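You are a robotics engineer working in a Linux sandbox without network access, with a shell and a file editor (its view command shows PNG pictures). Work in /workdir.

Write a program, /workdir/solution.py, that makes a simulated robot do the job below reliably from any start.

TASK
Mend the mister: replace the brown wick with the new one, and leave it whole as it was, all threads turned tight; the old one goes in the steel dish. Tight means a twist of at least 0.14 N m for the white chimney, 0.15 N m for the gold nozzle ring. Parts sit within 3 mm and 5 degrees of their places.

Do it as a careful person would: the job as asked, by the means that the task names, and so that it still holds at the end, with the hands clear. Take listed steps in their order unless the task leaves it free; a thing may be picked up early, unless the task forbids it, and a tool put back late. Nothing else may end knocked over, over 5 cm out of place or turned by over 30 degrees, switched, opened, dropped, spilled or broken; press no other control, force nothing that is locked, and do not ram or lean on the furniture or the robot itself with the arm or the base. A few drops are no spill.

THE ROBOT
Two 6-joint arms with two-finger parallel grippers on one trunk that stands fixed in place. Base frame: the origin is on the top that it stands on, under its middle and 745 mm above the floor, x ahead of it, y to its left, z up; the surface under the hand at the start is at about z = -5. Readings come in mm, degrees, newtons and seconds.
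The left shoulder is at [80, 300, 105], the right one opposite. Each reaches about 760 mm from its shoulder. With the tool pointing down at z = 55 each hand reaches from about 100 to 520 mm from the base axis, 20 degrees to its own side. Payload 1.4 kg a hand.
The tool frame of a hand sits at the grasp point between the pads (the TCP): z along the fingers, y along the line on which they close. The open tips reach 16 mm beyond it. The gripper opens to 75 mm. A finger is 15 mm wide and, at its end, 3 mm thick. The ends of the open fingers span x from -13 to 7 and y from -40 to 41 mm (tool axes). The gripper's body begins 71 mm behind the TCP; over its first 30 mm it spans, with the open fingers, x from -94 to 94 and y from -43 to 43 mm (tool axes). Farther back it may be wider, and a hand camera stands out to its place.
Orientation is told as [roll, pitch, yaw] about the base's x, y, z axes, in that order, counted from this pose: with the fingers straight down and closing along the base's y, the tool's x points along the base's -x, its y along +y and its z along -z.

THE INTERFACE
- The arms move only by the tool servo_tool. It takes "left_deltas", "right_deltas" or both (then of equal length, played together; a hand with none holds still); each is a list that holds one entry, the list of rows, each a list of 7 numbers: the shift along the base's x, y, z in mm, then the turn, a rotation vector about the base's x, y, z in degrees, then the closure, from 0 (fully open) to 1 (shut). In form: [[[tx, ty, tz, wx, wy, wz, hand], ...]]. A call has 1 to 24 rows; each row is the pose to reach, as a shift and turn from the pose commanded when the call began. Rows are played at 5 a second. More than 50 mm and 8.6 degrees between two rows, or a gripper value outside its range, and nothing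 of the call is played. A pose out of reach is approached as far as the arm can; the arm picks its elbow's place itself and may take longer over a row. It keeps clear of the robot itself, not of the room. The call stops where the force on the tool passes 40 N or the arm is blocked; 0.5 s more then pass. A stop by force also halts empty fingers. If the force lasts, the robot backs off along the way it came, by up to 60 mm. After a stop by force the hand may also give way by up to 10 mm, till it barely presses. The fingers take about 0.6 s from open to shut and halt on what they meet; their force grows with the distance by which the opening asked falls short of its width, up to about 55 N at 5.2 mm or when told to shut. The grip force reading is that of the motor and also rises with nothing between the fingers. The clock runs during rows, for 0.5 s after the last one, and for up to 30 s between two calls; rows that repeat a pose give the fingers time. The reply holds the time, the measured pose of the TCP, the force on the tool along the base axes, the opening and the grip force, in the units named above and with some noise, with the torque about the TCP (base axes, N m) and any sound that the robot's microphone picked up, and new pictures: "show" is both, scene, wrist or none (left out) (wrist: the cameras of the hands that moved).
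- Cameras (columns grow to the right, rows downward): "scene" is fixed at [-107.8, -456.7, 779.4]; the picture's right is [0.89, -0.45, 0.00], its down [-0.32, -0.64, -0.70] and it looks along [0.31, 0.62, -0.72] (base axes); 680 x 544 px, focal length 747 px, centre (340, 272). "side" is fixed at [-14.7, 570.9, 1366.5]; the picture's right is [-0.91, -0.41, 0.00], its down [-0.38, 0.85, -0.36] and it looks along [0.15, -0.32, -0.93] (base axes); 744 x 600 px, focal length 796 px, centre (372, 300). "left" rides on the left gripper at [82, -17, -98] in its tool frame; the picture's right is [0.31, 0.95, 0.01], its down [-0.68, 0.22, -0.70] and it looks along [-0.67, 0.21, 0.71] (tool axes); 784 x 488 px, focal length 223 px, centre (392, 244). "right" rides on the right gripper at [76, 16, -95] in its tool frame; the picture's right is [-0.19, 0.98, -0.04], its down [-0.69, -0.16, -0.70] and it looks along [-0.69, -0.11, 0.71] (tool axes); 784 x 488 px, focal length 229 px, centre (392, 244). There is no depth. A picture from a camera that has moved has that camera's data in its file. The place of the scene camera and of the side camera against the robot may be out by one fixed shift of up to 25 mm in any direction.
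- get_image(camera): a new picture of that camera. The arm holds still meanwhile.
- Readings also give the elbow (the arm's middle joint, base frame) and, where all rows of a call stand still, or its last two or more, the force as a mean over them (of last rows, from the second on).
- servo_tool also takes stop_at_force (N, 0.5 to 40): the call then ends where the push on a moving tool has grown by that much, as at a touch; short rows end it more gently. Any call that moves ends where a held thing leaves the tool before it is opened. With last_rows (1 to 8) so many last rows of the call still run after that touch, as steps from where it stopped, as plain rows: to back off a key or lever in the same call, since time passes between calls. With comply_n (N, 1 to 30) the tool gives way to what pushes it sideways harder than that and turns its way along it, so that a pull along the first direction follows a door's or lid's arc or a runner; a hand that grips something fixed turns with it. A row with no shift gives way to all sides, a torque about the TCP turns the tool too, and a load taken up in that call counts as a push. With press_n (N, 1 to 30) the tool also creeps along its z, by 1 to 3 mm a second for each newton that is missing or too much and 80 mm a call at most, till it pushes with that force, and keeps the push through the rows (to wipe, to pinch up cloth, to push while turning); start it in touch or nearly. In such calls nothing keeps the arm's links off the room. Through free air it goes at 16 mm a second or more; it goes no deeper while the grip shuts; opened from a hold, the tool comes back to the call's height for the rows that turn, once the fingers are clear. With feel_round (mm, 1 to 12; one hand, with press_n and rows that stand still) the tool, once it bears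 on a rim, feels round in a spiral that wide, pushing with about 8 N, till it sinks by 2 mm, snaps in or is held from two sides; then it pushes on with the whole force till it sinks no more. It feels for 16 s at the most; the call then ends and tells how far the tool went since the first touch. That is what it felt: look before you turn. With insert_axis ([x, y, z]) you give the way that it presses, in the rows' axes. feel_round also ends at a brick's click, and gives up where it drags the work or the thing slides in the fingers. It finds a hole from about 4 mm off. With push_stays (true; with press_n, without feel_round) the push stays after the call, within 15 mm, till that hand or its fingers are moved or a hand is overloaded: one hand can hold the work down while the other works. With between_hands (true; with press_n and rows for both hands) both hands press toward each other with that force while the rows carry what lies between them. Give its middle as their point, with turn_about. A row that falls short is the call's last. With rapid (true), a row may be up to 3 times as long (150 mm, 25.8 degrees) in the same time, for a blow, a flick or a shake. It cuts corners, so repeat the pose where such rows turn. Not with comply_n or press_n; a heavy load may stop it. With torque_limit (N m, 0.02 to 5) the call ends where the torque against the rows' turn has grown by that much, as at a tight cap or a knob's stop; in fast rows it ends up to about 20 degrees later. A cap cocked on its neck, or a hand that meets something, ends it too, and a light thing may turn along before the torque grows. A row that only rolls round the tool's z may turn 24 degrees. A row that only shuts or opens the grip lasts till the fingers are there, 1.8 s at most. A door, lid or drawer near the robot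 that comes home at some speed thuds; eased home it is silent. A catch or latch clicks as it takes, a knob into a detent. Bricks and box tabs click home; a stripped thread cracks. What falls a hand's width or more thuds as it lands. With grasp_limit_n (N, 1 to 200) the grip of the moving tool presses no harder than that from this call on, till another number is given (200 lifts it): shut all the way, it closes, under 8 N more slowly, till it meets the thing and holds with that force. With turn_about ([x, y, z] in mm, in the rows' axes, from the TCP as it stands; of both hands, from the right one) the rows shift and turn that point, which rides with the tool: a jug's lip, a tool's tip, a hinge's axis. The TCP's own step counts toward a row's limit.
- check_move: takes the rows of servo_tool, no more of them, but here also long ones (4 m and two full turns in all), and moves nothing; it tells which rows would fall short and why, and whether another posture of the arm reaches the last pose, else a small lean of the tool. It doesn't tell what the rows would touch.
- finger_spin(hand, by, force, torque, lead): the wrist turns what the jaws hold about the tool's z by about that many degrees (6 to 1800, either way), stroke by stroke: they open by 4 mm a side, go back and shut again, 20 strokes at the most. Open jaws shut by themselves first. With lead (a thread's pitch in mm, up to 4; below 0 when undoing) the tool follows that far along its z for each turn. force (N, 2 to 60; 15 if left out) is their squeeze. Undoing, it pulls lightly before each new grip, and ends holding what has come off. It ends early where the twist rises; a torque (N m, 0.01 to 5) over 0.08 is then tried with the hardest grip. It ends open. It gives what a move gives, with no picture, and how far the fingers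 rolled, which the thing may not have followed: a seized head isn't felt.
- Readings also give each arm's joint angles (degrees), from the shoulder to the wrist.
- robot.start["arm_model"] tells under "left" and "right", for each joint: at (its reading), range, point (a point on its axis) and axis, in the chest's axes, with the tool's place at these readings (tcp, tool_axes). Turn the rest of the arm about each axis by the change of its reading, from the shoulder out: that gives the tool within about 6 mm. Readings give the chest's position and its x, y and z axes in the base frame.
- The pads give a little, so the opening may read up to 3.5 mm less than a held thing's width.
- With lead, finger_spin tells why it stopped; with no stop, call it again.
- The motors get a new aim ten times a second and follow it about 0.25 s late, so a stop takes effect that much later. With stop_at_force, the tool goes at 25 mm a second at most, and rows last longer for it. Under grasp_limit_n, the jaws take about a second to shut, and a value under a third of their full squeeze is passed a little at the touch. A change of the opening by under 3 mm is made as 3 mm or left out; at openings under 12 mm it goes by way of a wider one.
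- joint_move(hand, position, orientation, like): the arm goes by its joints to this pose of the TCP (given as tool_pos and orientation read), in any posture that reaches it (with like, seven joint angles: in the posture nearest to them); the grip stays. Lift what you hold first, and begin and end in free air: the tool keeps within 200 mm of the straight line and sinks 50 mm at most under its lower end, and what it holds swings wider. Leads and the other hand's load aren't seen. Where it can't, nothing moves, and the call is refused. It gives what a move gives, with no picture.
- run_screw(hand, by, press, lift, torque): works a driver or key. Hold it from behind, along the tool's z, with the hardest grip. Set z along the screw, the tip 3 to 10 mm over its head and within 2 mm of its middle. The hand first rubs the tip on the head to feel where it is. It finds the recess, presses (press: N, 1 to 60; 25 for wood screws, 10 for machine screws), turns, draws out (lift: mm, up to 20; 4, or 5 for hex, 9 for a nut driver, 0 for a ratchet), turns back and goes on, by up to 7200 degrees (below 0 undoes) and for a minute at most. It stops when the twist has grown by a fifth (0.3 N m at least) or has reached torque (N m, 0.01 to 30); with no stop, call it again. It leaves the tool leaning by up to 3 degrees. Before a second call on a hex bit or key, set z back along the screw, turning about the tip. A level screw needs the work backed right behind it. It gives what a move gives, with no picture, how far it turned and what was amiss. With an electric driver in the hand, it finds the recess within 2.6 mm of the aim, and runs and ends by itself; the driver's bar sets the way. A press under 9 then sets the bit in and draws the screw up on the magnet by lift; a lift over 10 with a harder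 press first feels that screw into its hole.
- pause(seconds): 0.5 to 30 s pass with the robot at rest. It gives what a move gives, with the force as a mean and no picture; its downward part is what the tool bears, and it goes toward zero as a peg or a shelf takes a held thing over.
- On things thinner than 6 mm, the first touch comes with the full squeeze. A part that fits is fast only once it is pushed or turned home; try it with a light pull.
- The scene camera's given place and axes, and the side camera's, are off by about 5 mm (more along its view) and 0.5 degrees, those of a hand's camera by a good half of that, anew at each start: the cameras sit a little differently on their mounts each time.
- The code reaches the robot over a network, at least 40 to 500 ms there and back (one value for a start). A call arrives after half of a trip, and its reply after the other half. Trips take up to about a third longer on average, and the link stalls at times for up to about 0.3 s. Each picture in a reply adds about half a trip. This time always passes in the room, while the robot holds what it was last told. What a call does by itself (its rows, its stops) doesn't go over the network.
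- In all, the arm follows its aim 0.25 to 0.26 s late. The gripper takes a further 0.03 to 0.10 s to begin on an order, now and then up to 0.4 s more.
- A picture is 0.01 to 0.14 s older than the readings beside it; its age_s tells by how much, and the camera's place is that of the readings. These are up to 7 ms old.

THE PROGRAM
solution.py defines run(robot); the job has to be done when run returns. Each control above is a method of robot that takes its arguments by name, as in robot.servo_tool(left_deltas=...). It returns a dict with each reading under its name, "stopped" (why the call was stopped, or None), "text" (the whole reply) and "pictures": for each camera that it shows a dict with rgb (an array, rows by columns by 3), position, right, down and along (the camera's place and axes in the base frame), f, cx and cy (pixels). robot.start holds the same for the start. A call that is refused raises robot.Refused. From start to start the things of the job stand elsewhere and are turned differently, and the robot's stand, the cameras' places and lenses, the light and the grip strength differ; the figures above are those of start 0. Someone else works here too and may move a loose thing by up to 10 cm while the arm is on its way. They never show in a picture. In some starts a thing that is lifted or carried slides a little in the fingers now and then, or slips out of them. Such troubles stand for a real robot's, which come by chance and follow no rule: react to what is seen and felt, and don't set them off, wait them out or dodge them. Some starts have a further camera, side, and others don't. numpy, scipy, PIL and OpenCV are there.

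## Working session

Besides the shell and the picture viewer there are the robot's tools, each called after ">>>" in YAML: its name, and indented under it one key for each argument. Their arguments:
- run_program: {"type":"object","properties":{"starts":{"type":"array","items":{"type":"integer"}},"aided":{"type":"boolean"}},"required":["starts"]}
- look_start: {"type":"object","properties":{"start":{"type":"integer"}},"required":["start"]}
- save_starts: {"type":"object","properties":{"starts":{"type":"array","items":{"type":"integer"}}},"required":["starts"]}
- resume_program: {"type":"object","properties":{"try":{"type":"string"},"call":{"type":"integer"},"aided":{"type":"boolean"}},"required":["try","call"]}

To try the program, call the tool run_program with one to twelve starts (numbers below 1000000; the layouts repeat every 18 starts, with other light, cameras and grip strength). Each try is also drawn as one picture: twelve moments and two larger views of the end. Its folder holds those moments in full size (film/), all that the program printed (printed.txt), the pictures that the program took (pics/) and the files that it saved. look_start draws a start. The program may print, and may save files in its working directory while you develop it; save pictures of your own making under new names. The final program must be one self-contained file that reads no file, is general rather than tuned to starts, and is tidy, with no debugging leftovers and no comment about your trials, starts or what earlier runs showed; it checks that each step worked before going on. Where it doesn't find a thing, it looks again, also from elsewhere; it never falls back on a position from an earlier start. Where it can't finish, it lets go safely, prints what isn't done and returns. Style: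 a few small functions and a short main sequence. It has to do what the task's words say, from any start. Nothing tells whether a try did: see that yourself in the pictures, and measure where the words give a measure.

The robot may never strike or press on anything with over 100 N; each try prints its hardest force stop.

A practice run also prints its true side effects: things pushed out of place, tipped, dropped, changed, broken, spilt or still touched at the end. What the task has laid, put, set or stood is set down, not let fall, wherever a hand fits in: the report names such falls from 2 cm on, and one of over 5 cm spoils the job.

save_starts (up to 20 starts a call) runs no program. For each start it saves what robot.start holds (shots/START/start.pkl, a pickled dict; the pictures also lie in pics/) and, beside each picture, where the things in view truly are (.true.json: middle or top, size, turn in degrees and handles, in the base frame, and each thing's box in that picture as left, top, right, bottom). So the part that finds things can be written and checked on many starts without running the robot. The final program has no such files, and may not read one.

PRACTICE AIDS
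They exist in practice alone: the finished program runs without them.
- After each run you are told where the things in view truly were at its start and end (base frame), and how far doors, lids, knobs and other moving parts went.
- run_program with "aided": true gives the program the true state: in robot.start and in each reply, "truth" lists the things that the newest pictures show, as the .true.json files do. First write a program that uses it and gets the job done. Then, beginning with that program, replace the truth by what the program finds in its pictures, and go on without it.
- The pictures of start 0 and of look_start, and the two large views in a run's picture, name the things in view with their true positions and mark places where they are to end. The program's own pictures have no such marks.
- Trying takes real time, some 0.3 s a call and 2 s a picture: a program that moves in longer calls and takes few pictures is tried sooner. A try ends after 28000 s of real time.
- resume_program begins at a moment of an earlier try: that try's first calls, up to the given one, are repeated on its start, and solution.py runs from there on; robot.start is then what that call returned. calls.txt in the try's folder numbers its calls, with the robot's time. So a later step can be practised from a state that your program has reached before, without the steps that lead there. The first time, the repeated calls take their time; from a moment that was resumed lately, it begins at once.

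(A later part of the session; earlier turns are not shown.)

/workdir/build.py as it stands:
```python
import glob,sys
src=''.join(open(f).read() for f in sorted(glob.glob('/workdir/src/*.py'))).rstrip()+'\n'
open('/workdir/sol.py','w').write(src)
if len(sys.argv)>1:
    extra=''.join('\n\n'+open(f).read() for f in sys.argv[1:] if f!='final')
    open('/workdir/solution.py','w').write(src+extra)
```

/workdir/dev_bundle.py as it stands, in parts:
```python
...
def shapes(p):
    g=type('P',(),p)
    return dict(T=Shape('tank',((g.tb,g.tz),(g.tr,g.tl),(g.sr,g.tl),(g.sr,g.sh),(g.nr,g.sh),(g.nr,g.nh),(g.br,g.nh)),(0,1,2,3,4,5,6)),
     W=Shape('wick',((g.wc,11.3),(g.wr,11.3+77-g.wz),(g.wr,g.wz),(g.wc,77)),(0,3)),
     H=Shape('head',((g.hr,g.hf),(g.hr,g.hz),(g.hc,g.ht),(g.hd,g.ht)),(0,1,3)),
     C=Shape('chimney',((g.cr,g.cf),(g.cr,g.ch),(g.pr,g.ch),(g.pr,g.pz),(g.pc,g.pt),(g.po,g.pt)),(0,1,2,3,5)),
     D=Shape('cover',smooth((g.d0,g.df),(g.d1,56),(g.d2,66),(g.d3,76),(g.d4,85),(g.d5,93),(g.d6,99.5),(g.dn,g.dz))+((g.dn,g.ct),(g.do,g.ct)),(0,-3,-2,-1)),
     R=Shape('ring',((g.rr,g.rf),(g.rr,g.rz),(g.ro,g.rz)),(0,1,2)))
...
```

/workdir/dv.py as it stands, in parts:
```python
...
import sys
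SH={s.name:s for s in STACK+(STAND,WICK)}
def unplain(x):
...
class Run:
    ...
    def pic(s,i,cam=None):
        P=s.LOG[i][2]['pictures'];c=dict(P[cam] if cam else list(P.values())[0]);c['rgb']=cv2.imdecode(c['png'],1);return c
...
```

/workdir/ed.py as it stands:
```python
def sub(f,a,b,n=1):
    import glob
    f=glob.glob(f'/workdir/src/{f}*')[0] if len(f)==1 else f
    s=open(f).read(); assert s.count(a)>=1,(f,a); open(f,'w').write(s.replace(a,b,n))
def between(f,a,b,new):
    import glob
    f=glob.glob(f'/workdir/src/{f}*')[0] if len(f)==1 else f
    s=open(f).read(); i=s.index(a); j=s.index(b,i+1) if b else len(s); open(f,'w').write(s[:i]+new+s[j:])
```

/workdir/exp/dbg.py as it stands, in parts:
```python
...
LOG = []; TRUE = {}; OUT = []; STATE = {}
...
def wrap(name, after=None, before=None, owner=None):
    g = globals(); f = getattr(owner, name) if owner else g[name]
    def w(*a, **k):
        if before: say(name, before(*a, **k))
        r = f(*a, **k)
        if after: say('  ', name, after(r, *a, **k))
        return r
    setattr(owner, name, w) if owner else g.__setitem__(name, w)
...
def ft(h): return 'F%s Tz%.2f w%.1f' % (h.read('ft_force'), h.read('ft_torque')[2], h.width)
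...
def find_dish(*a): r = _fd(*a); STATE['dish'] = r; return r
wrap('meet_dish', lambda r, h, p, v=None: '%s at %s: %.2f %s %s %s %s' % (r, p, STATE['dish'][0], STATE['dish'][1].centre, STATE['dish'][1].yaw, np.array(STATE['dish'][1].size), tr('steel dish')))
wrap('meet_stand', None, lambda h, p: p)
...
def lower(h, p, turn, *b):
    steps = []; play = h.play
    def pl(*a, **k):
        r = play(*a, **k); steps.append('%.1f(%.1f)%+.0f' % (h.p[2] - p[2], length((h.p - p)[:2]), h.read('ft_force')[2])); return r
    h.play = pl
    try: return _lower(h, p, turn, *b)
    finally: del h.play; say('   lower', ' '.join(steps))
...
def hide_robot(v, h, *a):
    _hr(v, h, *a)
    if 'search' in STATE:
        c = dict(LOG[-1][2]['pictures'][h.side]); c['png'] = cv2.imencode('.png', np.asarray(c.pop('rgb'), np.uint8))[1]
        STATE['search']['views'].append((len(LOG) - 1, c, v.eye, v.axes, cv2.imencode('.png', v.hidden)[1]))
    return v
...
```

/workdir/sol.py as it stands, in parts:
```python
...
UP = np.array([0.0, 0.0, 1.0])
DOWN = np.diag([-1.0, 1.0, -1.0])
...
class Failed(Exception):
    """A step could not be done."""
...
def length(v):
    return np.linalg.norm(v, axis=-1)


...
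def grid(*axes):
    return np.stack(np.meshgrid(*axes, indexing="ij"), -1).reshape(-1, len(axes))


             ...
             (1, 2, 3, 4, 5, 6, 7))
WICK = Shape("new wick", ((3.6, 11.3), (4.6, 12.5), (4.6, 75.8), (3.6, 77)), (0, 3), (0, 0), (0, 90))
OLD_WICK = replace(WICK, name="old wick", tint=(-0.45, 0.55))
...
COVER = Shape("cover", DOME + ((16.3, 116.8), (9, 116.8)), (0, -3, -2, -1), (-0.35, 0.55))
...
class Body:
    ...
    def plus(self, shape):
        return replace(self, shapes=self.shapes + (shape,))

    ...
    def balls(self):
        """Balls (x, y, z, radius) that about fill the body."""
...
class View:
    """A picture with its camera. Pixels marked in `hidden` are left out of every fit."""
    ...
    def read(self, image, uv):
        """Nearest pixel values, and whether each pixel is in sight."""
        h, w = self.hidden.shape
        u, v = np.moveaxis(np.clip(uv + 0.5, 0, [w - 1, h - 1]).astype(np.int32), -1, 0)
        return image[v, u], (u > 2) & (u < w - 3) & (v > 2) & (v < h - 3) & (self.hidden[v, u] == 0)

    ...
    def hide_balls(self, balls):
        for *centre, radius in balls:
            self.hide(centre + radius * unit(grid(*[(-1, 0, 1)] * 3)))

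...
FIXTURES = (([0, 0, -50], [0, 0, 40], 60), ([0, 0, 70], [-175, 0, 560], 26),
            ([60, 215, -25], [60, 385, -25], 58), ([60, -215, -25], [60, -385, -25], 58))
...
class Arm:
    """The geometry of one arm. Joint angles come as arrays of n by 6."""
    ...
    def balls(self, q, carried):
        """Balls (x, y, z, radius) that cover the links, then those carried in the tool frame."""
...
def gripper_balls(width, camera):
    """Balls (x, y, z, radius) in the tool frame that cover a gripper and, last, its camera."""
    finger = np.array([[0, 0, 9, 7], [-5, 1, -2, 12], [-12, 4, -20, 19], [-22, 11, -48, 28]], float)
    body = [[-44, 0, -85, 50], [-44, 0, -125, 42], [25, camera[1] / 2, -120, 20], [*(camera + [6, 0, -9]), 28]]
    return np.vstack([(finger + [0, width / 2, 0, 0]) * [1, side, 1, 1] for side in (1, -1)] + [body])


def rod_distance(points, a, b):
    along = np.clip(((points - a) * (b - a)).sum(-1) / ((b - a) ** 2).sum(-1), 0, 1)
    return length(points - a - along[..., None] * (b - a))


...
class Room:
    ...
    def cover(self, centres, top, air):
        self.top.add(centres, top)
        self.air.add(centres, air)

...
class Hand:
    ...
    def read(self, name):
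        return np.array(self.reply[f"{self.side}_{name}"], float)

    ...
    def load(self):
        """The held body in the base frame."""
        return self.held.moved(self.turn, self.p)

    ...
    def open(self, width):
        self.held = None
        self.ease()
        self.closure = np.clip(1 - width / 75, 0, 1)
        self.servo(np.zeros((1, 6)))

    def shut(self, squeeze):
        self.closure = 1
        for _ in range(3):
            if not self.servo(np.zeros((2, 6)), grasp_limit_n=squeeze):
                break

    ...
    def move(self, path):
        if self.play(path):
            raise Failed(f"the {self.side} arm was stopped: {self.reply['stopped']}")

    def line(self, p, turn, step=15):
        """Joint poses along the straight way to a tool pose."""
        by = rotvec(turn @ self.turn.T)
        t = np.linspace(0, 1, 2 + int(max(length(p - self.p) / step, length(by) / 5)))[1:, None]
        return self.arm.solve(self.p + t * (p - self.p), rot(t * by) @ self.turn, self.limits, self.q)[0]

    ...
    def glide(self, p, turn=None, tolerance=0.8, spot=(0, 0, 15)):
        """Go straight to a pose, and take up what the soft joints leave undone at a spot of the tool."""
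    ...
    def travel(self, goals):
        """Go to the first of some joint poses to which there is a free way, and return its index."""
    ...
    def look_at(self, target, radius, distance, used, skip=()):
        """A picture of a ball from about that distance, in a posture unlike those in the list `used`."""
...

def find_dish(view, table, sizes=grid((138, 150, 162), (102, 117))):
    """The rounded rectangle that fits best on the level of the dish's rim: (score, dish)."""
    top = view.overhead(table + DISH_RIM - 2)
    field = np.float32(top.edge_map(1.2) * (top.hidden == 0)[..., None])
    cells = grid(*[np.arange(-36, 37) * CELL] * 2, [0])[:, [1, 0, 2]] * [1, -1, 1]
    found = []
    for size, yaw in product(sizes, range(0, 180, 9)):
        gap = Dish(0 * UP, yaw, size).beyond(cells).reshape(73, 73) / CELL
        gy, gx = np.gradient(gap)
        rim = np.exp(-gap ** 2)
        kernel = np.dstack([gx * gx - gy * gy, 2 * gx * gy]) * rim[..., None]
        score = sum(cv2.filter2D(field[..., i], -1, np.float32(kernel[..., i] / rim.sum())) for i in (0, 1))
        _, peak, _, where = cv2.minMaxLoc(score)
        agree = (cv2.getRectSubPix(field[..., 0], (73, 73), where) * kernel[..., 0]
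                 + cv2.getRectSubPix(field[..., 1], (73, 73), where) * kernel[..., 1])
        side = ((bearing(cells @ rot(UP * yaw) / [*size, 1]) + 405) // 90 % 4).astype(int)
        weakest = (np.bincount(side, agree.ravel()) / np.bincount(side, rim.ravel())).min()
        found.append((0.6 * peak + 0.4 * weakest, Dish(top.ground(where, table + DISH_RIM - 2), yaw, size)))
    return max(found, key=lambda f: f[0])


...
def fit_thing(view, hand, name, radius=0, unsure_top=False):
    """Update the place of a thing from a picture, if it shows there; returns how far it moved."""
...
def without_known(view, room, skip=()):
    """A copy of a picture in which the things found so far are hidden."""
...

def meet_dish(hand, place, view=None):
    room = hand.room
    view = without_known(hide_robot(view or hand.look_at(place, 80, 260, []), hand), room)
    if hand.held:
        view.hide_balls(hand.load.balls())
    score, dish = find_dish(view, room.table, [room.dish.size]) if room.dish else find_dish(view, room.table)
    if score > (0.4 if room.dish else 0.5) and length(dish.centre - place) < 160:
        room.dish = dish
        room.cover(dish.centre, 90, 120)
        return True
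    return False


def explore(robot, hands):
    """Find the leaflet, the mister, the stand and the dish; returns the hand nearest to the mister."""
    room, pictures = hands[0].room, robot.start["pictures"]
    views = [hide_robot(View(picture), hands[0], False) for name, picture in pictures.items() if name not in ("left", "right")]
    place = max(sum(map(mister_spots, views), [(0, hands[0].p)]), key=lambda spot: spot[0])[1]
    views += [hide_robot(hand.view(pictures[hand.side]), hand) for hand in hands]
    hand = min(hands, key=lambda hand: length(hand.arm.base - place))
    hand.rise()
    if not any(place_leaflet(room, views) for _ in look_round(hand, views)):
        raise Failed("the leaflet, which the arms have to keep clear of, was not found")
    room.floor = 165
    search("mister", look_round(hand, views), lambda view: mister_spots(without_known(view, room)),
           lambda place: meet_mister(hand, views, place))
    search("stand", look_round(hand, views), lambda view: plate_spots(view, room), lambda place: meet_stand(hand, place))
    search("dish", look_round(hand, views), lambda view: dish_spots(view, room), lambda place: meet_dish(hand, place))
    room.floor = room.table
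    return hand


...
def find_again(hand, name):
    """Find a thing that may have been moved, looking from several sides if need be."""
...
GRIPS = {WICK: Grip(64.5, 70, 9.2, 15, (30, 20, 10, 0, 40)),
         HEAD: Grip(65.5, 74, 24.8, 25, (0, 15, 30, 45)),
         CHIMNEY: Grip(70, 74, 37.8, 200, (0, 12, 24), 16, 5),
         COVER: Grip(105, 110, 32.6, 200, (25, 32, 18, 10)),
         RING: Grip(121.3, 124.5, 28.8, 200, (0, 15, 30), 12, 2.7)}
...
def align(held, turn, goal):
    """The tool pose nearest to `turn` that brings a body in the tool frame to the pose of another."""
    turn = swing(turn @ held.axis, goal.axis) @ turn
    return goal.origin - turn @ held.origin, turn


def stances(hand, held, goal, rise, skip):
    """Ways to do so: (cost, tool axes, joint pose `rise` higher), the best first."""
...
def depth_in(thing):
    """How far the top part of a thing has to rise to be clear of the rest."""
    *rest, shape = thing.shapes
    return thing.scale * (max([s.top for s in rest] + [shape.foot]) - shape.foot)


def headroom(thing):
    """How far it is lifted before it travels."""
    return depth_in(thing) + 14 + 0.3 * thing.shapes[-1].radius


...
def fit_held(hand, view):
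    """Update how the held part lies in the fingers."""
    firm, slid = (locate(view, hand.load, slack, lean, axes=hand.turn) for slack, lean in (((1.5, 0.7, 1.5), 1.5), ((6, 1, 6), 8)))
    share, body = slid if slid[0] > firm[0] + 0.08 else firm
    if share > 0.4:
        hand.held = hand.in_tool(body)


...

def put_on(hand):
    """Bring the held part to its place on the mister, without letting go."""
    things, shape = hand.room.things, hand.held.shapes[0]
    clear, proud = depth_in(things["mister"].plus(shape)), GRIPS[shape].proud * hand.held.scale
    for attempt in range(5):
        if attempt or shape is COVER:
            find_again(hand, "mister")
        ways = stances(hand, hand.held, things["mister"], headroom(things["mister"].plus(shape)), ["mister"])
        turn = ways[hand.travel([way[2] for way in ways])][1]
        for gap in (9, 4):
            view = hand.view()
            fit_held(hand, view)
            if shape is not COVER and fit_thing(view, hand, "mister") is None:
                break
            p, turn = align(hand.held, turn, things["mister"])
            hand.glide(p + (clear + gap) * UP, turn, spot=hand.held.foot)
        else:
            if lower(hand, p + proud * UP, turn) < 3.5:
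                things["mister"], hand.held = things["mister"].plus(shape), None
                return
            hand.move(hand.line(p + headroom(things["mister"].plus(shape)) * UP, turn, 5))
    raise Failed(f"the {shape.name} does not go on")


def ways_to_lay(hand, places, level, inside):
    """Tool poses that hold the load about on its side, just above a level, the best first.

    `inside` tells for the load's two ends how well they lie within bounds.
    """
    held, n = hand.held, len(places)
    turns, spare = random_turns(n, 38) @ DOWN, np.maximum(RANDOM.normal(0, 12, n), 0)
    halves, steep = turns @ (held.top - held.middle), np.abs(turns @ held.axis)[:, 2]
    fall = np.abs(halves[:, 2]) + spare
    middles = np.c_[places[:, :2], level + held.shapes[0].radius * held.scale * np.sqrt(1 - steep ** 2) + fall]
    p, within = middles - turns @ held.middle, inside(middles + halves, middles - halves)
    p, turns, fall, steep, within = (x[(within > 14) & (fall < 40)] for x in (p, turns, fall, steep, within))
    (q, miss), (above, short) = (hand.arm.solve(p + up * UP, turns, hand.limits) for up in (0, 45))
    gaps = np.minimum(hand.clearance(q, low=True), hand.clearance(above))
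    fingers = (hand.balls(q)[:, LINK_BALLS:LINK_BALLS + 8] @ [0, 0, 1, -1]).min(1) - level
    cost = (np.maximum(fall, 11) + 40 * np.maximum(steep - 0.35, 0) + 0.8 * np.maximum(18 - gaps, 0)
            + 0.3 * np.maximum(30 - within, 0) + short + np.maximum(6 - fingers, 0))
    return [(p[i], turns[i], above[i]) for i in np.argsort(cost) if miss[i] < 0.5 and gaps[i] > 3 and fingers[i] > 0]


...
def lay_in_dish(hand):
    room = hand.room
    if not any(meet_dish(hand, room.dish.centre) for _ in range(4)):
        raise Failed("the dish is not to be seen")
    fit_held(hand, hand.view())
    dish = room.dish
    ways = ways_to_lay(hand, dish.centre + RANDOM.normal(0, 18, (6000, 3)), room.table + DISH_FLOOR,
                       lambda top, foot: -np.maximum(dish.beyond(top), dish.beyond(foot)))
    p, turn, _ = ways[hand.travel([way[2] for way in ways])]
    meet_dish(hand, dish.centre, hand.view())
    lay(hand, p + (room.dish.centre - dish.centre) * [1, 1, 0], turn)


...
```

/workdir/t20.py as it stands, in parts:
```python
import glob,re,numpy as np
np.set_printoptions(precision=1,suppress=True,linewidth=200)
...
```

View /workdir/m1.png

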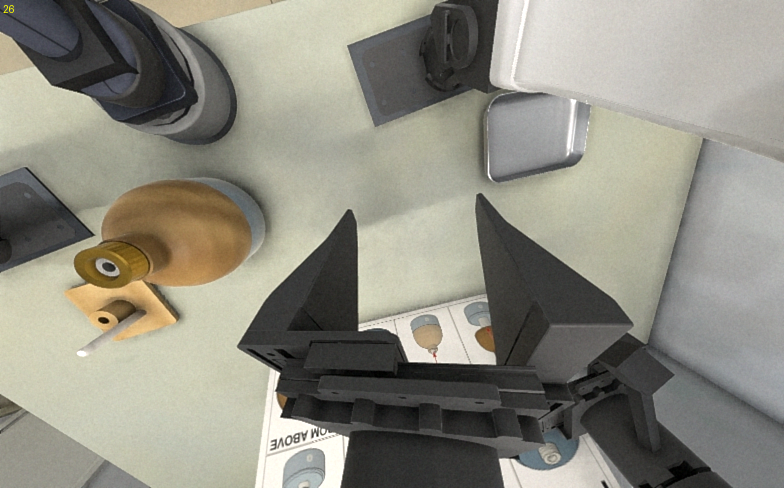

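```bash
cd /workdir && cat > /tmp/e1.py <<'E'
import sys; sys.path.insert(0,'/workdir')
from ed import *
sub('b','((3.6, 11.3), (4.6, 12.5), (4.6, 75.8), (3.6, 77))','((3.75, 11.3), (4.75, 12.5), (4.75, 75.8), (3.75, 77))')
sub('f','def find_dish(view, table, sizes=grid((138, 150, 162), (102, 117))):','def find_dish(view, table):')
sub('f','product(sizes, range(0, 180, 9))','product(grid((138, 150, 162), (102, 117)), range(0, 180, 9))')
between('f','def meet_dish(','def explore(','''def fit_dish(view, hand, place):
    """Update the dish from a picture that shows its whole rim near a place, or most of it just there."""
    room = hand.room
    view = without_known(hide_robot(view, hand), room)
    if hand.held:
        view.hide_balls(hand.load.balls())
    score, dish = find_dish(view, room.table)
    if score < 0.28 or length(dish.centre - place) > (160 if score > 0.48 else 30):
        return False
    room.dish = dish
    room.cover(dish.centre, 90, 120)
    return True


def meet_dish(hand, place, looks=2):
    used = []
    return any(fit_dish(hand.look_at(place, 80 + 20 * i, 260 + 30 * i, used), hand, place) for i in range(looks))


''')
sub('g','if not any(meet_dish(hand, room.dish.centre) for _ in range(4)):','if not meet_dish(hand, room.dish.centre, 6):')
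sub('g','meet_dish(hand, dish.centre, hand.view())','fit_dish(hand.view(), hand, dish.centre)')
between('g','def put_on(','def ways_to_lay(','''def aim(hand, deeper):
    """Hold the part just over its place on the mister. Returns the tool's pose there, or None if the mister is gone.

    `deeper` is how much lower the part is, along the camera's line of sight, than it looks.
    """
    things, shape = hand.room.things, hand.held.shapes[0]
    whole = things["mister"].plus(shape)
    ways = stances(hand, hand.held, whole, headroom(whole), ["mister"])
    turn = ways[hand.travel([way[2] for way in ways])][1]
    for gap in (10, 5):
        view = hand.view()
        fit_held(hand, view)
        if shape is not COVER and fit_thing(view, hand, "mister") is None:
            return None
        p, turn = align(hand.held, turn, things["mister"])
        ray = view.eye - things["mister"].top
        p += deeper * ray / ray[2]
        hand.glide(p + (depth_in(whole) + gap) * UP, turn, spot=hand.held.foot)
    return p, turn


def slide_home(hand, p, turn, depth):
    """Lower the held part into its place; returns whether it went in."""
    shape = hand.held.shapes[0]
    if shape is not WICK:
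        return lower(hand, p + GRIPS[shape].proud * hand.held.scale * UP, turn) < 3.5
    if lower(hand, p + (depth + 3) * UP, turn, 14) > -10:
        return False
    hand.shut(4)  # held lightly, the wick swivels to follow the bore
    lower(hand, p, turn, 0)
    return True


def put_on(hand):
    """Bring the held part to its place on the mister, without letting go."""
    things, shape = hand.room.things, hand.held.shapes[0]
    depth, deeper = depth_in(things["mister"].plus(shape)), 0.0
    if shape is COVER:
        find_again(hand, "mister")
    for attempt in range(7):
        pose = aim(hand, deeper)
        if pose:
            p, turn = pose
            if slide_home(hand, p, turn, depth):
                things["mister"], hand.held = things["mister"].plus(shape), None
                return
            early = hand.p[2] - p[2] - depth
            deeper += early * (abs(early) < 7)
            hand.move(hand.line(p + (depth + 20) * UP, turn, 5))
        if attempt % 2 or not pose:
            find_again(hand, "mister")
    raise Failed(f"the {shape.name} does not go on")


''')
s=open('/workdir/exp/dbg.py').read()
s=s.replace("wrap('meet_dish', lambda r, h, p, v=None:","wrap('aim', None, lambda h, d: '%.1f' % d)\nwrap('shut', lambda r, h, s: ft(h) if s == 4 else 'spin ', owner=Hand)\nwrap('fit_dish', lambda r, v, h, p:")
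open('/workdir/exp/dbg.py','w').write(s)
E
python3 /tmp/e1.py && python3 build.py exp/dbg.py && python3 -c "import solution" && echo ok
```

```text
ok
```

>>> run_program:
  starts: [51,60,40,34,39,44]
  aided: true

```text
start 51: the program ran to its end; ended at 1149 s after 596 calls; force stops 0; side effects: none; picture: runs/023_start51/film.png
truly, at the start (base frame, mm): mister tank middle [148.0, 77.0, 22.0], turned -60.0 degrees; new wick middle [127.0, -95.0, 34.0], turned 147.0 degrees; wooden cover middle [148.0, 77.0, 75.0], turned -60.0 degrees; white chimney middle [148.0, 77.0, 82.0], turned -60.0 degrees; gold nozzle ring middle [148.0, 77.0, 119.0], turned -60.0 degrees; mist dish top [280.0, 475.0, -6.0], turned -100.0 degrees; mister leaflet middle [526.0, 121.0, 123.0], turned -98.0 degrees; steel dish middle [280.0, 475.0, 1.0], turned -100.0 degrees; wick stand middle [147.0, -110.0, 7.0], turned -76.0 degrees
truly, at the end (base frame, mm): mister tank middle [147.0, 79.0, 22.0], turned -55.0 degrees; new wick middle [148.0, 79.0, 36.0], turned -177.0 degrees; wooden cover middle [147.0, 79.0, 75.0], turned -121.0 degrees; white chimney middle [147.0, 79.0, 82.0], turned 124.0 degrees; gold nozzle ring middle [147.0, 79.0, 119.0], turned -126.0 degrees; brown wick middle [293.0, 483.0, -1.0], turned 16.0 degrees; mist dish top [280.0, 475.0, -6.0], turned -100.0 degrees; mister leaflet middle [526.0, 121.0, 123.0], turned -98.0 degrees; wick stand middle [147.0, -110.0, 7.0], turned -76.0 degrees; steel dish middle [280.0, 475.0, 1.0], turned -100.0 degrees
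[]  596  1149 END cpu 95 pics 79

start 60: the program ran to its end; ended at 1145 s after 631 calls; force stops 0; side effects: none; picture: runs/023_start60/film.png
truly, at the start (base frame, mm): mister tank middle [152.0, 42.0, 27.0], turned -130.0 degrees; new wick middle [36.0, -112.0, 39.0], turned -177.0 degrees; wooden cover middle [152.0, 42.0, 81.0], turned -130.0 degrees; white chimney middle [152.0, 42.0, 88.0], turned -130.0 degrees; gold nozzle ring middle [152.0, 42.0, 127.0], turned -130.0 degrees; mist dish top [249.0, 414.0, -2.0], turned -106.0 degrees; steel dish middle [249.0, 414.0, 5.0], turned -106.0 degrees; mister leaflet middle [472.0, 64.0, 127.0], turned -113.0 degrees; wick stand middle [50.0, -127.0, 11.0], turned -86.0 degrees
truly, at the end (base frame, mm): mister tank middle [154.0, 47.0, 27.0], turned -122.0 degrees; new wick middle [154.0, 48.0, 42.0], turned 121.0 degrees; wooden cover middle [153.0, 48.0, 81.0], turned -123.0 degrees; white chimney middle [154.0, 47.0, 89.0], turned -144.0 degrees; gold nozzle ring middle [154.0, 47.0, 127.0], turned 36.0 degrees; brown wick middle [238.0, 414.0, 3.0], turned 176.0 degrees; mist dish top [249.0, 414.0, -2.0], turned -106.0 degrees; mister leaflet middle [472.0, 64.0, 127.0], turned -113.0 degrees; steel dish middle [249.0, 414.0, 5.0], turned -106.0 degrees
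[]  631  1145 END cpu 114 pics 85

start 40: the program ran to its end; ended at 1207 s after 658 calls; force stops 0; side effects: none; picture: runs/023_start40/film.png
truly, at the start (base frame, mm): mister tank middle [140.0, -49.0, 30.0], turned -86.0 degrees; new wick middle [213.0, -210.0, 43.0], turned -36.0 degrees; wooden cover middle [140.0, -49.0, 86.0], turned -86.0 degrees; white chimney middle [140.0, -49.0, 93.0], turned -86.0 degrees; gold nozzle ring middle [140.0, -49.0, 132.0], turned -86.0 degrees; mist dish top [184.0, 400.0, 2.0], turned -99.0 degrees; mister leaflet middle [486.0, 90.0, 130.0], turned -101.0 degrees; wick stand middle [198.0, -227.0, 15.0], turned -95.0 degrees; steel dish middle [184.0, 400.0, 8.0], turned -99.0 degrees
truly, at the end (base frame, mm): mister tank middle [142.0, -50.0, 30.0], turned -91.0 degrees; new wick middle [142.0, -50.0, 46.0], turned 79.0 degrees; wooden cover middle [143.0, -50.0, 86.0], turned -57.0 degrees; white chimney middle [142.0, -50.0, 93.0], turned -143.0 degrees; gold nozzle ring middle [142.0, -50.0, 132.0], turned -125.0 degrees; brown wick middle [194.0, 396.0, 7.0], turned -170.0 degrees; mist dish top [184.0, 400.0, 2.0], turned -99.0 degrees; mister leaflet middle [486.0, 90.0, 130.0], turned -101.0 degrees; wick stand middle [198.0, -227.0, 15.0], turned -95.0 degrees; steel dish middle [184.0, 400.0, 8.0], turned -99.0 degrees
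[]  658  1207 END cpu 130 pics 90

start 34: the program ran to its end; ended at 1117 s after 640 calls; force stops 0; side effects: none; picture: runs/023_start34/film.png
truly, at the start (base frame, mm): mister tank middle [163.0, 147.0, 28.0], turned -57.0 degrees; new wick middle [57.0, -114.0, 40.0], turned 45.0 degrees; wooden cover middle [163.0, 147.0, 84.0], turned -57.0 degrees; white chimney middle [163.0, 147.0, 92.0], turned -57.0 degrees; gold nozzle ring middle [163.0, 147.0, 132.0], turned -57.0 degrees; mist dish top [177.0, 518.0, -2.0], turned -90.0 degrees; mister leaflet middle [455.0, 118.0, 127.0], turned -98.0 degrees; steel dish middle [177.0, 518.0, 5.0], turned -90.0 degrees; wick stand middle [72.0, -127.0, 12.0], turned -94.0 degrees
truly, at the end (base frame, mm): mister tank middle [162.0, 147.0, 28.0], turned -62.0 degrees; new wick middle [162.0, 147.0, 44.0], turned -10.0 degrees; wooden cover middle [162.0, 147.0, 84.0], turned -64.0 degrees; white chimney middle [162.0, 147.0, 92.0], turned -163.0 degrees; gold nozzle ring middle [162.0, 147.0, 132.0], turned 106.0 degrees; brown wick middle [187.0, 535.0, 4.0], turned 22.0 degrees; mist dish top [175.0, 520.0, -2.0], turned -90.0 degrees; mister leaflet middle [455.0, 118.0, 127.0], turned -98.0 degrees; steel dish middle [175.0, 520.0, 5.0], turned -90.0 degrees
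[]  640  1117 END cpu 109 pics 84

start 39: the program ran to its end; ended at 1219 s after 677 calls; force stops 0; side effects: none; picture: runs/023_start39/film.png
truly, at the start (base frame, mm): mister tank middle [202.0, 157.0, 32.0], turned -68.0 degrees; new wick middle [151.0, -194.0, 45.0], turned 158.0 degrees; wooden cover middle [202.0, 157.0, 90.0], turned -68.0 degrees; white chimney middle [202.0, 157.0, 98.0], turned -68.0 degrees; gold nozzle ring middle [202.0, 157.0, 139.0], turned -68.0 degrees; mist dish top [171.0, 442.0, 3.0], turned -81.0 degrees; mister leaflet middle [431.0, 157.0, 131.0], turned -92.0 degrees; steel dish middle [171.0, 442.0, 10.0], turned -81.0 degrees; wick stand middle [170.0, -186.0, 16.0], turned -79.0 degrees
truly, at the end (base frame, mm): mister tank middle [200.0, 157.0, 32.0], turned -70.0 degrees; new wick middle [200.0, 157.0, 48.0], turned 124.0 degrees; wooden cover middle [201.0, 157.0, 90.0], turned -91.0 degrees; white chimney middle [200.0, 157.0, 98.0], turned 130.0 degrees; gold nozzle ring middle [200.0, 157.0, 139.0], turned 154.0 degrees; mist dish top [171.0, 444.0, 3.0], turned -81.0 degrees; wick stand middle [170.0, -186.0, 16.0], turned -79.0 degrees; mister leaflet middle [431.0, 157.0, 131.0], turned -92.0 degrees; steel dish middle [171.0, 444.0, 10.0], turned -81.0 degrees
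[]  677  1219 END cpu 98 pics 82

start 44: the program ran to its end; ended at 678 s after 349 calls; force stops 0; side effects: none; picture: runs/023_start44/film.png
truly, at the start (base frame, mm): mister tank middle [112.0, 81.0, 28.0], turned -130.0 degrees; new wick middle [-39.0, -88.0, 39.0], turned 15.0 degrees; wooden cover middle [112.0, 81.0, 81.0], turned -130.0 degrees; white chimney middle [112.0, 81.0, 88.0], turned -130.0 degrees; gold nozzle ring middle [112.0, 81.0, 126.0], turned -130.0 degrees; mist dish top [211.0, 494.0, 0.0], turned -133.0 degrees; steel dish middle [211.0, 494.0, 7.0], turned -133.0 degrees; mister leaflet middle [314.0, 3.0, 129.0], turned -117.0 degrees; wick stand middle [-43.0, -111.0, 12.0], turned -106.0 degrees
truly, at the end (base frame, mm): mister tank middle [112.0, 82.0, 28.0], turned -130.0 degrees; new wick middle [-39.0, -88.0, 39.0], turned 15.0 degrees; black mist head middle [101.0, -45.0, 8.0], turned -150.0 degrees; wooden cover middle [225.0, 268.0, 35.0], turned 40.0 degrees; white chimney middle [179.0, 164.0, 37.0], turned -167.0 degrees; gold nozzle ring middle [318.0, 372.0, 3.0], turned -153.0 degrees; brown wick middle [200.0, 488.0, 5.0], turned -167.0 degrees; mist dish top [211.0, 496.0, 0.0], turned -133.0 degrees; mister leaflet middle [314.0, 3.0, 129.0], turned -117.0 degrees; steel dish middle [211.0, 496.0, 7.0], turned -133.0 degrees
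The mister is not mended: the fingers did not get hold of the stand.
[]  349   678 END cpu 82 pics 52
```

```bash
cd /workdir && for d in runs/023*; do echo "== $d"; grep "fit_dish\|wick_in_dish" $d/dbg.txt | sed 's/  */ /g' | cut -c1-130;  awk '/put_back new wick/{f=1} /put_back mist head/{f=0} f' $d/dbg.txt | grep " lower \| aim\| shut \|sits" | sed 's/  */ /g' | cut -c1-200; done; awk '/put_back new wick/{f=1} f' runs/023_start44/dbg.txt | sed 's/  */ /g' | cut -c1-170 | head -30; grep "fit_offsets 6\|fit_thing stand" runs/023_start44/dbg.txt | head -4 | sed 's/  */ /g'
```

```text
== runs/023_start34
 23 96 fit_dish True at [154.5 487.5 21. ]: 0.66 [157.5 508.5 21. ] 90 [162 102] T[177. 518. 5.] t0 y-90.0
 248 487 fit_dish True at [157.5 508.5 21. ]: 0.56 [160.5 517.5 21. ] 90 [150 102] T[177. 518. 5.] t0 y-90.0
 253 505 fit_dish True at [160.5 517.5 21. ]: 0.52 [160.5 523.5 21. ] 90 [138 102] T[177. 518. 5.] t0 y-90.0
 267 525 wick_in_dish True [(0.4, -33)] T[187. 535. 4.] t90 y22.0
 295 587 aim 0.0
 317 612 lower 0.8(0.5)+0 -2.4(0.3)+1 -6.6(0.6)+1 -7.4(0.1)+1 -9.9(0.8)+1 -13.1(0.2)+1 -16.2(0.1)+1
 318 613 shut F[1.6 3.5 0.7] Tz-0.01 w9.2
 330 627 lower 38.6(0.8)+2 36.4(0.5)+2 34.0(0.4)+2 33.5(0.5)+0 31.9(0.2)+2 28.9(1.1)+2 24.5(0.2)+1 15.0(1.1)+1 5.3(0.6)+2 2.9(0.5)+2 1.8(0.7)+7 2.3(0.3)+5
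 336 640 sits new wick True [0.81, 1.0] off [-0.2 0.3 -0.8] lean 0.7
== runs/023_start39
 27 109 fit_dish True at [166.5 445.5 22.4]: 0.61 [163.5 442.5 22.4] 99 [162 102] T[171. 442. 10.] t0 y-81.0
 262 544 fit_dish True at [163.5 442.5 22.4]: 0.54 [163.5 442.5 22.4] 99 [162 102] T[171. 442. 10.] t0 y-81.0
 266 560 fit_dish True at [163.5 442.5 22.4]: 0.34 [166.5 454.5 22.4] 99 [138 102] T[171. 442. 10.] t0 y-81.0
 282 584 wick_in_dish True [(0.38, -37)] T[162. 447. 8.] t90 y-175.0
 301 614 aim 0.0
 322 644 lower 0.4(0.1)+2 -0.8(0.6)+1 -3.1(0.3)+1 -4.7(1.3)+1 -7.1(0.6)+2 -11.1(1.1)+1 -14.1(1.1)+2
 323 645 shut F[ 1.1 -0.4 0.8] Tz-0.03 w9.7
 335 660 lower 43.0(0.2)+0 40.7(0.7)+1 38.7(0.8)+2 35.8(0.4)+2 33.1(0.2)+2 29.0(0.3)+2 20.2(0.2)+1 9.7(0.3)+2 4.1(0.1)+1 0.8(0.4)+2 0.2(0.2)+12 1.0(0.1)+0
 339 667 sits new wick True [0.76, 0.92] off [ 0.1 -0.5 0. ] lean 0.2
== runs/023_start40
 24 105 fit_dish False at [-388.5 -16.5 23.1]: 0.32 [-115.5 -748.5 23.1] 0 [162 117] T[184. 400. 8.] t0 y-99.0
 27 115 fit_dish False at [-388.5 -16.5 23.1]: 0.35 [184.5 403.5 23.1] 81 [162 102] T[184. 400. 8.] t0 y-99.0
 29 122 fit_dish True at [178.5 400.5 23.1]: 0.63 [184.5 403.5 23.1] 81 [162 102] T[184. 400. 8.] t0 y-99.0
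 292 599 fit_dish True at [184.5 403.5 23.1]: 0.64 [193.5 406.5 23.1] 81 [138 102] T[184. 400. 8.] t0 y-99.0
 295 608 fit_dish True at [193.5 406.5 23.1]: 0.54 [178.5 409.5 23.1] 81 [138 102] T[184. 400. 8.] t0 y-99.0
 306 625 wick_in_dish True [(0.49, -37)] T[194. 396. 7.] t90 y-170.0
 319 649 aim 0.0
 339 678 lower 0.4(0.7)-0 -1.5(1.9)+1 -4.3(0.4)+2 -7.3(0.4)+0 -8.4(1.1)+1 -10.7(1.2)+1 -14.0(0.4)+2 -17.0(1.5)+1
 340 679 shut F[ 0.5 -0.5 0.1] Tz0.00 w9.2
 352 693 lower 37.5(1.5)+1 36.1(0.6)+1 33.8(0.8)+1 31.9(1.2)+2 31.3(1.4)+2 29.7(0.2)+1 26.7(0.7)+1 21.6(1.2)+1 11.8(1.8)+2 4.6(0.8)+2 2.0(0.8)+1 -0.4(0.6)+0
 356 699 sits new wick True [0.75, 0.95] off [0.2 0.2 0.4] lean 0.5
== runs/023_start44
 25 103 fit_dish True at [220.5 508.5 20. ]: 0.73 [220.5 490.5 20. ] 45 [150 102] T[211. 494. 7.] t0 y-133.0
 248 514 fit_dish True at [220.5 490.5 20. ]: 0.55 [208.5 493.5 20. ] 45 [150 117] T[211. 494. 7.] t0 y-133.0
 252 529 fit_dish True at [208.5 493.5 20. ]: 0.57 [208.5 499.5 20. ] 45 [150 117] T[211. 494. 7.] t0 y-133.0
 263 546 wick_in_dish True [(0.36, -37)] T[200. 488. 5.] t90 y-167.0
== runs/023_start51
 23 104 fit_dish True at [274.5 436.5 14.6]: 0.60 [283.5 478.5 14.6] 81 [162 102] T[280. 475. 1.] t0 y-100.0
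 255 547 fit_dish True at [283.5 478.5 14.6]: 0.62 [298.5 472.5 14.6] 81 [162 102] T[280. 475. 1.] t0 y-100.0
 259 560 fit_dish True at [298.5 472.5 14.6]: 0.52 [295.5 478.5 14.6] 81 [138 102] T[280. 475. 1.] t0 y-100.0
 272 582 wick_in_dish True [(0.52, -40)] T[293. 483. -1.] t90 y16.0
 280 599 aim 0.0
 299 625 lower -0.6(0.4)+1 -2.8(0.8)+2 -6.2(0.6)-1 -7.3(1.4)+2 -9.6(0.2)+1 -12.5(0.6)+1 -14.6(1.0)+1
 300 626 shut F[0. 0. 0.9] Tz0.04 w8.6
 311 641 lower 36.5(0.4)+1 35.0(1.2)+1 32.9(0.8)+0 30.4(0.4)+2 28.1(1.2)+1 25.7(0.4)+1 20.2(0.8)+1 9.4(0.5)+1 3.8(0.4)+2 1.6(0.3)+1 -0.4(0.5)+6
 316 648 sits new wick True [0.75, 0.67] off [0.3 0.3 0.2] lean 1.4
== runs/023_start60
 24 100 fit_dish False at [ 202.5 -553.5 15.2]: 0.16 [ 232.5 -748.5 15.2] 90 [150 117] T[249. 414. 5.] t0 y-106.0 old
 27 111 fit_dish False at [ 202.5 -553.5 15.2]: 0.21 [ 61.5 229.5 15.2] 90 [138 117] T[249. 414. 5.] t0 y-106.0 old
 29 119 fit_dish True at [241.5 400.5 15.2]: 0.57 [250.5 418.5 15.2] 72 [162 102] T[249. 414. 5.] t0 y-106.0
 264 529 fit_dish True at [250.5 418.5 15.2]: 0.42 [244.5 412.5 15.2] 72 [150 102] T[249. 414. 5.] t0 y-106.0
 269 546 fit_dish True at [244.5 412.5 15.2]: 0.45 [247.5 421.5 15.2] 72 [138 102] T[249. 414. 5.] t0 y-106.0
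 280 563 wick_in_dish True [(0.41, -39), (0.37, -34)] T[238. 414. 3.] t90 y176.0
 309 631 aim 0.0
 326 653 lower -0.4(0.7)+2 -3.3(0.6)+1 -3.6(0.4)+2 -6.2(0.7)+1 -9.4(0.4)+2 -11.2(0.3)+1 -12.8(0.1)+1 -15.3(0.8)+1
 327 654 shut F[-0.7 0.8 2.3] Tz-0.01 w9.0
 338 667 lower 36.5(0.2)+2 33.0(0.4)+0 30.1(0.7)+1 28.2(1.0)+3 24.1(0.3)+2 15.5(0.2)+1 5.1(0.7)+2 2.2(0.3)+2 0.4(0.0)+4 -0.0(1.2)+10 0.5(1.3)+6
 344 680 sits new wick True [0.82, 0.91] off [0.6 0.3 0.1] lean 1.3
 263 546 put_back new wick ==========
 264 551 call_in right
 268 562 fit_offsets 1 0.78 off [-0.7 0.5 1. 2.8 2.1 -0.5] at [107. 82.3 27.2] s 1.043 misfit 0.1 T[112. 82. 28.] t0 y-130.0 s 1.057
 270 570 fit_offsets 2 0.75 off [-0.9 -0.1 1.8 2.9 1.3 -0.5] at [102. 79.1 28.6] s 1.042 misfit 1.5 T[112. 82. 28.] t0 y-130.0 s 1.057
 272 576 fit_offsets 3 0.76 off [-0.9 -0.3 2.2 2.7 1.6 0. ] at [103.8 78.7 28.4] s 1.040 misfit 2.4 T[112. 82. 28.] t0 y-130.0 s 1.057
 275 586 fit_offsets 4 0.92 off [-0.9 -0.1 2.1 2.7 1.4 -0. ] at [103.2 79.4 27.4] s 1.041 misfit 2.2 T[112. 82. 28.] t0 y-130.0 s 1.057
 277 589 fit_offsets 5 0.83 off [-1. 0.2 1.2 3.4 1.3 -0.1] at [103.1 80.2 29.2] s 1.044 misfit 2.7 T[112. 82. 28.] t0 y-130.0 s 1.057
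 279 595 fit_offsets 6 0.83 off [-1. 0.3 1.4 3.1 1.2 -0.3] at [102.5 81. 28.1] s 1.043 misfit 2.3 T[112. 82. 28.] t0 y-130.0 s 1.057
 282 601 fit_thing stand r0 0.83 moved 3.8 at [-37.4 -88.2 46.7] T[-39. -88. 39.] t0 y15.0
 283 602 ! None | right hand out of reach, approached as far as the arm can: row 1 (row 1: the arm would meet the robot's body; short by 3.0 mm and 0.0 degrees) head pan,
 285 604 ! None | right hand out of reach, approached as far as the arm can: row 2 (row 2: the arm would meet the robot's body; short by 3.0 mm and 0.0 degrees) head pan,
 289 609 ! None | right hand out of reach, approached as far as the arm can: row 1 (row 1: the arm would meet the robot's body; short by 11.0 mm and 0.0 degrees) head pan
 290 610 ! None | right hand out of reach, approached as far as the arm can: row 1 (row 1: the arm would meet the robot's body; short by 12.0 mm and 0.0 degrees) head pan
 291 610 ! None | right hand out of reach, approached as far as the arm can: row 1 (row 1: the arm would meet the robot's body; short by 12.0 mm and 0.0 degrees) head pan
 292 612 ! None | right hand out of reach, approached as far as the arm can: row 1 (row 1: the arm would meet the robot's body; short by 13.0 mm and 0.0 degrees) head pan
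 293 612 ! None | right hand out of reach, approached as far as the arm can: row 1 (row 1: the arm would meet the robot's body; short by 12.0 mm and 0.0 degrees) head pan
 294 613 ! None | right hand out of reach, approached as far as the arm can: row 1 (row 1: the arm would meet the robot's body; short by 11.0 mm and 0.0 degrees) head pan
 294 613 reach_for q [119. -27. 129. 48. 94. 8.] tilt 30 gap 21
 295 613 fit_thing stand r0 0.86 moved 0.9 at [-36.8 -87.5 46.6] T[-39. -88. 39.] t0 y15.0
 296 614 ! None | right hand out of reach, approached as far as the arm can: row 1 (row 1: the arm would meet the robot's body; short by 13.0 mm and 0.0 degrees) head pan
 297 615 ! None | right hand out of reach, approached as far as the arm can: row 1 (row 1: the arm would meet the robot's body; short by 13.0 mm and 0.0 degrees) head pan
 298 616 ! None | right hand out of reach, approached as far as the arm can: row 1 (row 1: the arm would meet the robot's body; short by 13.0 mm and 0.0 degrees) head pan
 299 617 ! None | right hand out of reach, approached as far as the arm can: row 1 (row 1: the arm would meet the robot's body; short by 13.0 mm and 0.0 degrees) head pan
 300 618 ! None | right hand out of reach, approached as far as the arm can: row 1 (row 1: the arm would meet the robot's body; short by 12.0 mm and 0.0 degrees) head pan
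 301 619 ! None | right hand out of reach, approached as far as the arm can: row 1 (row 1: the arm would meet the robot's body; short by 14.0 mm and 0.0 degrees) head pan
 302 622 clasp False F[ 0.2 -0.4 -0.4] Tz0.01 w0.0 miss [22.9 0.5 33.8]
 306 627 ! None | right hand out of reach, approached as far as the arm can: row 2 (row 2: the arm would meet the robot's body; short by 8.0 mm and 0.0 degrees) head pan,
 307 627 fit_thing stand r0 0.83 moved 0.6 at [-37.1 -87.9 46.4] T[-39. -88. 39.] t0 y15.0
 308 628 ! None | right hand out of reach, approached as far as the arm can: row 1 (row 1: the arm would meet the robot's body; short by 4.0 mm and 0.0 degrees) head pan,
 309 629 ! None | right hand out of reach, approached as far as the arm can: row 1 (row 1: the arm would meet the robot's body; short by 14.0 mm and 1.0 degrees) head pan
 17 53 fit_offsets 6 0.80 off [-0.2 -0.1 0.3 -0.2 1.2 2.7] at [115.4 80.7 30.6] s 1.043 misfit 2.8 T[112. 81. 28.] t0 y-130.0 s 1.057
 21 64 fit_thing stand r30 0.73 moved 35.0 at [-34.8 -89.5 43.4] T[-39. -88. 39.] t0 y15.0
 23 70 fit_thing stand r30 1.00 moved 37.4 at [-35.1 -90.4 44.7] T[-39. -88. 39.] t0 y15.0
 279 595 fit_offsets 6 0.83 off [-1. 0.3 1.4 3.1 1.2 -0.3] at [102.5 81. 28.1] s 1.043 misfit 2.3 T[112. 82. 28.] t0 y-130.0 s 1.057
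```

```bash
cd /workdir && grep -c "would meet" runs/0*/dbg.txt | grep -v ":0" ; cat > t24.py <<'E'
from dv import *
import glob
np.set_printoptions(precision=0,suppress=True,linewidth=200)
for f in sorted(glob.glob('runs/*/dbg.txt')):
    if 'would meet' not in open(f).read() or not glob.glob(f[:-7]+'log.pkl'): continue
    r=Run('/workdir/'+f[:-8]);last=None;n=0
    for i,(c,k,a) in enumerate(r.LOG):
        if 'would meet' in a.get('text',''):
            s='left' if 'left_deltas' in k else 'right';arm=Arm(r.LOG[0][2],s);q=np.array(a[s+'_joint angles'])[arm.used]
            if last is not None and abs(q-last).max()<2: continue
            last=q;v=View(r.pic(0,s));st=r.LOG[0][2];T=Rotation.from_euler("xyz",st[s+'_orientation'],degrees=True).as_matrix()@DOWN;cam=(v.eye-st[s+'_tool_pos'])@T
            b=arm.balls(q[None],gripper_balls(a[s+'_width'],cam))[0]
            g=np.array([rod_distance(b[:,:3],np.array(x),np.array(y))-z-b[:,3] for x,y,z in FIXTURES[:2]]);j=np.unravel_index(g.argmin(),g.shape)
            print(f[5:16],i,s,q,'w%.0f'%a[s+'_width'],'foot %.0f(%d) post %.0f(%d)'%(g[0].min(),g[0].argmin(),g[1].min(),g[1].argmin()),b[j[1]]);n+=1
            if n>8:break
E
python3 t24.py; python3 dv.py 023_start44 295 f; python3 - <<'E'
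from PIL import Image
a=Image.open('/workdir/m1.png');import glob
fs=sorted(glob.glob('/workdir/runs/023_start44/film/*'));print([f[-20:] for f in fs])
E
```

```text
runs/016_start8/dbg.txt:1
runs/019_start28/dbg.txt:11
runs/023_start39/dbg.txt:12
runs/023_start44/dbg.txt:41
['art44/film/00_0s.png', 'rt44/film/01_33s.png', 'rt44/film/02_64s.png', 't44/film/03_119s.png', 't44/film/04_151s.png', 't44/film/05_192s.png', 't44/film/06_226s.png', 't44/film/07_291s.png', 't44/film/08_364s.png', 't44/film/09_449s.png', 't44/film/10_562s.png', 't44/film/11_678s.png']Traceback (most recent call last):
  File "/workdir/t24.py", line 6, in <module>
    r=Run('/workdir/'+f[:-8]);last=None;n=0
  File "/workdir/dv.py", line 14, in __init__
    s.dir=run if '/' in run else glob.glob(f'/workdir/runs/{run}*')[0];s.LOG,F=pickle.load(open(s.dir+'/log.pkl','rb'));s.FITS=unplain(F)
                                                                                                                               ~~~~~~~^^^
  File "/workdir/dv.py", line 8, in unplain
    if isinstance(x,(list,tuple)): return [unplain(y) for y in x]
                                           ~~~~~~~^^^
  File "/workdir/dv.py", line 8, in unplain
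    if isinstance(x,(list,tuple)): return [unplain(y) for y in x]
                                           ~~~~~~~^^^
  File "/workdir/dv.py", line 7, in unplain
    if isinstance(x,(list,tuple)) and len(x)==5 and isinstance(x[0],str) and x[0]=='B': return Body(tuple(SH[n] for n in x[1]),*x[2:])
                                                                                                    ~~~~~^^^^^^^^^^^^^^^^^^^^^
  File "/workdir/dv.py", line 7, in <genexpr>
    if isinstance(x,(list,tuple)) and len(x)==5 and isinstance(x[0],str) and x[0]=='B': return Body(tuple(SH[n] for n in x[1]),*x[2:])
                                                                                                          ~~^^^
KeyError: 'wick'
```

```bash
cd /workdir && sed -i "s/^SH={s.name:s for s in STACK+(STAND,WICK)}/SH={s.name:s for s in STACK+(STAND,WICK)};SH['wick']=WICK/" dv.py && python3 t24.py; for d in 019_start28 023_start39; do grep -B1 -A1 "would meet" runs/$d/dbg.txt | sed 's/out of reach, approached as far as the arm can//; s/  */ /g' | cut -c1-130 | head -22; done
```

```text
016_start8/ 12 left [  94.   -3.   91.   86.   86. -112.] w75 foot 98(14) post 35(22) [ 36.  36. 284.  50.]
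019_start28 216 left [-20. -28. 144.  64.  89.  38.] w65 foot 200(25) post 201(5) [143. 223. 153.  28.]
019_start28 265 left [ -44.  -38.  156.   54.  125. -106.] w9 foot 207(2) post 138(5) [-40. 202. 314.  42.]
023_start39 378 left [ 86.  -4. 124.  58.  92. -13.] w69 foot 23(21) post 38(22) [ 41.  82. 102.  28.]
023_start44 283 right [120. -27. 127.  45.  93.   8.] w36 foot 54(18) post 14(22) [-56. -90. 229.  50.]
023_start44 306 right [120. -26. 124.  48.  93.   8.] w36 foot 61(18) post 13(22) [-57. -89. 239.  50.]
023_start44 326 right [121. -26. 122.  50.  94.   9.] w36 foot 69(18) post 13(22) [-59. -89. 249.  50.]
 214 426 lower 6.6(0.4)+1 3.3(1.1)+1 1.0(1.0)+0 -0.5(0.1)+8 0.0(0.3)+6 0.3(0.7)+4
 216 429 ! None | left hand : row 2 (row 2: the arm would meet the robot's body; short by 5.0 mm and 0.0 degrees)
 216 429 take_off mist head ==========
--
 264 516 meet_dish True at [ 49.5 517.5 20.6]: 0.57 [ 34.5 517.5 20.6] 117 [138 102] T[ 27. 507. 10.] t0 y-69.0
 265 517 ! None | left hand : row 2 (row 2: the arm would meet the robot's body; short by 9.0 mm and 0.0 degrees)
 266 518 ! None | left hand : row 1 (row 1: the arm would meet the robot's body; short by 11.0 mm and 0.0 degrees)
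 267 519 ! None | left hand : row 1 (row 1: the arm would meet the robot's body; short by 12.0 mm and 0.0 degrees)
 268 520 ! None | left hand : row 1 (row 1: the arm would meet the robot's body; short by 12.0 mm and 0.0 degrees)
 269 520 ! None | left hand : row 1 (row 1: the arm would meet the robot's body; short by 12.0 mm and 0.0 degrees)
 270 521 ! None | left hand : row 1 (row 1: the arm would meet the robot's body; short by 12.0 mm and 0.0 degrees)
 271 522 ! None | left hand : row 2 (row 2: the arm would meet the robot's body; short by 4.0 mm and 0.0 degrees)
 272 523 ! None | left hand : row 2 (row 2: the arm would meet the robot's body; short by 5.0 mm and 0.0 degrees)
 273 524 ! None | left hand : row 2 (row 2: the arm would meet the robot's body; short by 4.0 mm and 0.0 degrees)
 274 525 ! None | left hand : row 2 (row 2: the arm would meet the robot's body; short by 5.0 mm and 0.0 degrees)
 274 525 lower 31.2(9.0)+0 31.2(9.0)+0 31.2(9.0)+1 31.2(9.0)+1
 376 722 fit_thing chimney r0 0.89 moved 2.4 at [ 88.7 103.5 46.4] T[ 98. 107. 42.] t0 y136.0
 378 726 ! None | left hand : row 5 (row 5: the arm would meet the robot's body; short by 12.0 mm and 0.0 degrees)
 379 726 ! None | left hand : row 1 (row 1: the arm would meet the robot's body; short by 12.0 mm and 0.0 degrees)
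 380 727 ! None | left hand : row 1 (row 1: the arm would meet the robot's body; short by 12.0 mm and 1.0 degrees)
 381 728 ! None | left hand : row 1 (row 1: the arm would meet the robot's body; short by 12.0 mm and 0.0 degrees)
 382 729 ! None | left hand : row 1 (row 1: the arm would meet the robot's body; short by 13.0 mm and 0.0 degrees)
 383 730 ! None | left hand : row 1 (row 1: the arm would meet the robot's body; short by 12.0 mm and 0.0 degrees)
 383 730 reach_for q [ 85. -4. 124. 60. 90. -15.] tilt 0 gap 28
 384 730 fit_thing chimney r0 0.88 moved 0.8 at [ 89.4 103. 46.6] T[ 98. 107. 42.] t0 y136.0
 385 732 ! None | left hand : row 1 (row 1: the arm would meet the robot's body; short by 7.0 mm and 0.0 degrees)
 386 733 ! None | left hand : row 1 (row 1: the arm would meet the robot's body; short by 14.0 mm and 0.0 degrees)
 387 734 ! None | left hand : row 1 (row 1: the arm would meet the robot's body; short by 13.0 mm and 0.0 degrees)
 388 735 ! None | left hand : row 1 (row 1: the arm would meet the robot's body; short by 14.0 mm and 0.0 degrees)
 389 736 ! None | left hand : row 1 (row 1: the arm would meet the robot's body; short by 15.0 mm and 0.0 degrees)
 390 736 ! None | left hand : row 1 (row 1: the arm would meet the robot's body; short by 16.0 mm and 0.0 degrees)
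 391 738 clasp True F[-0.3 0.6 0.2] Tz-0.01 w41.4 miss [ 1.5 1.2 13.6]
```

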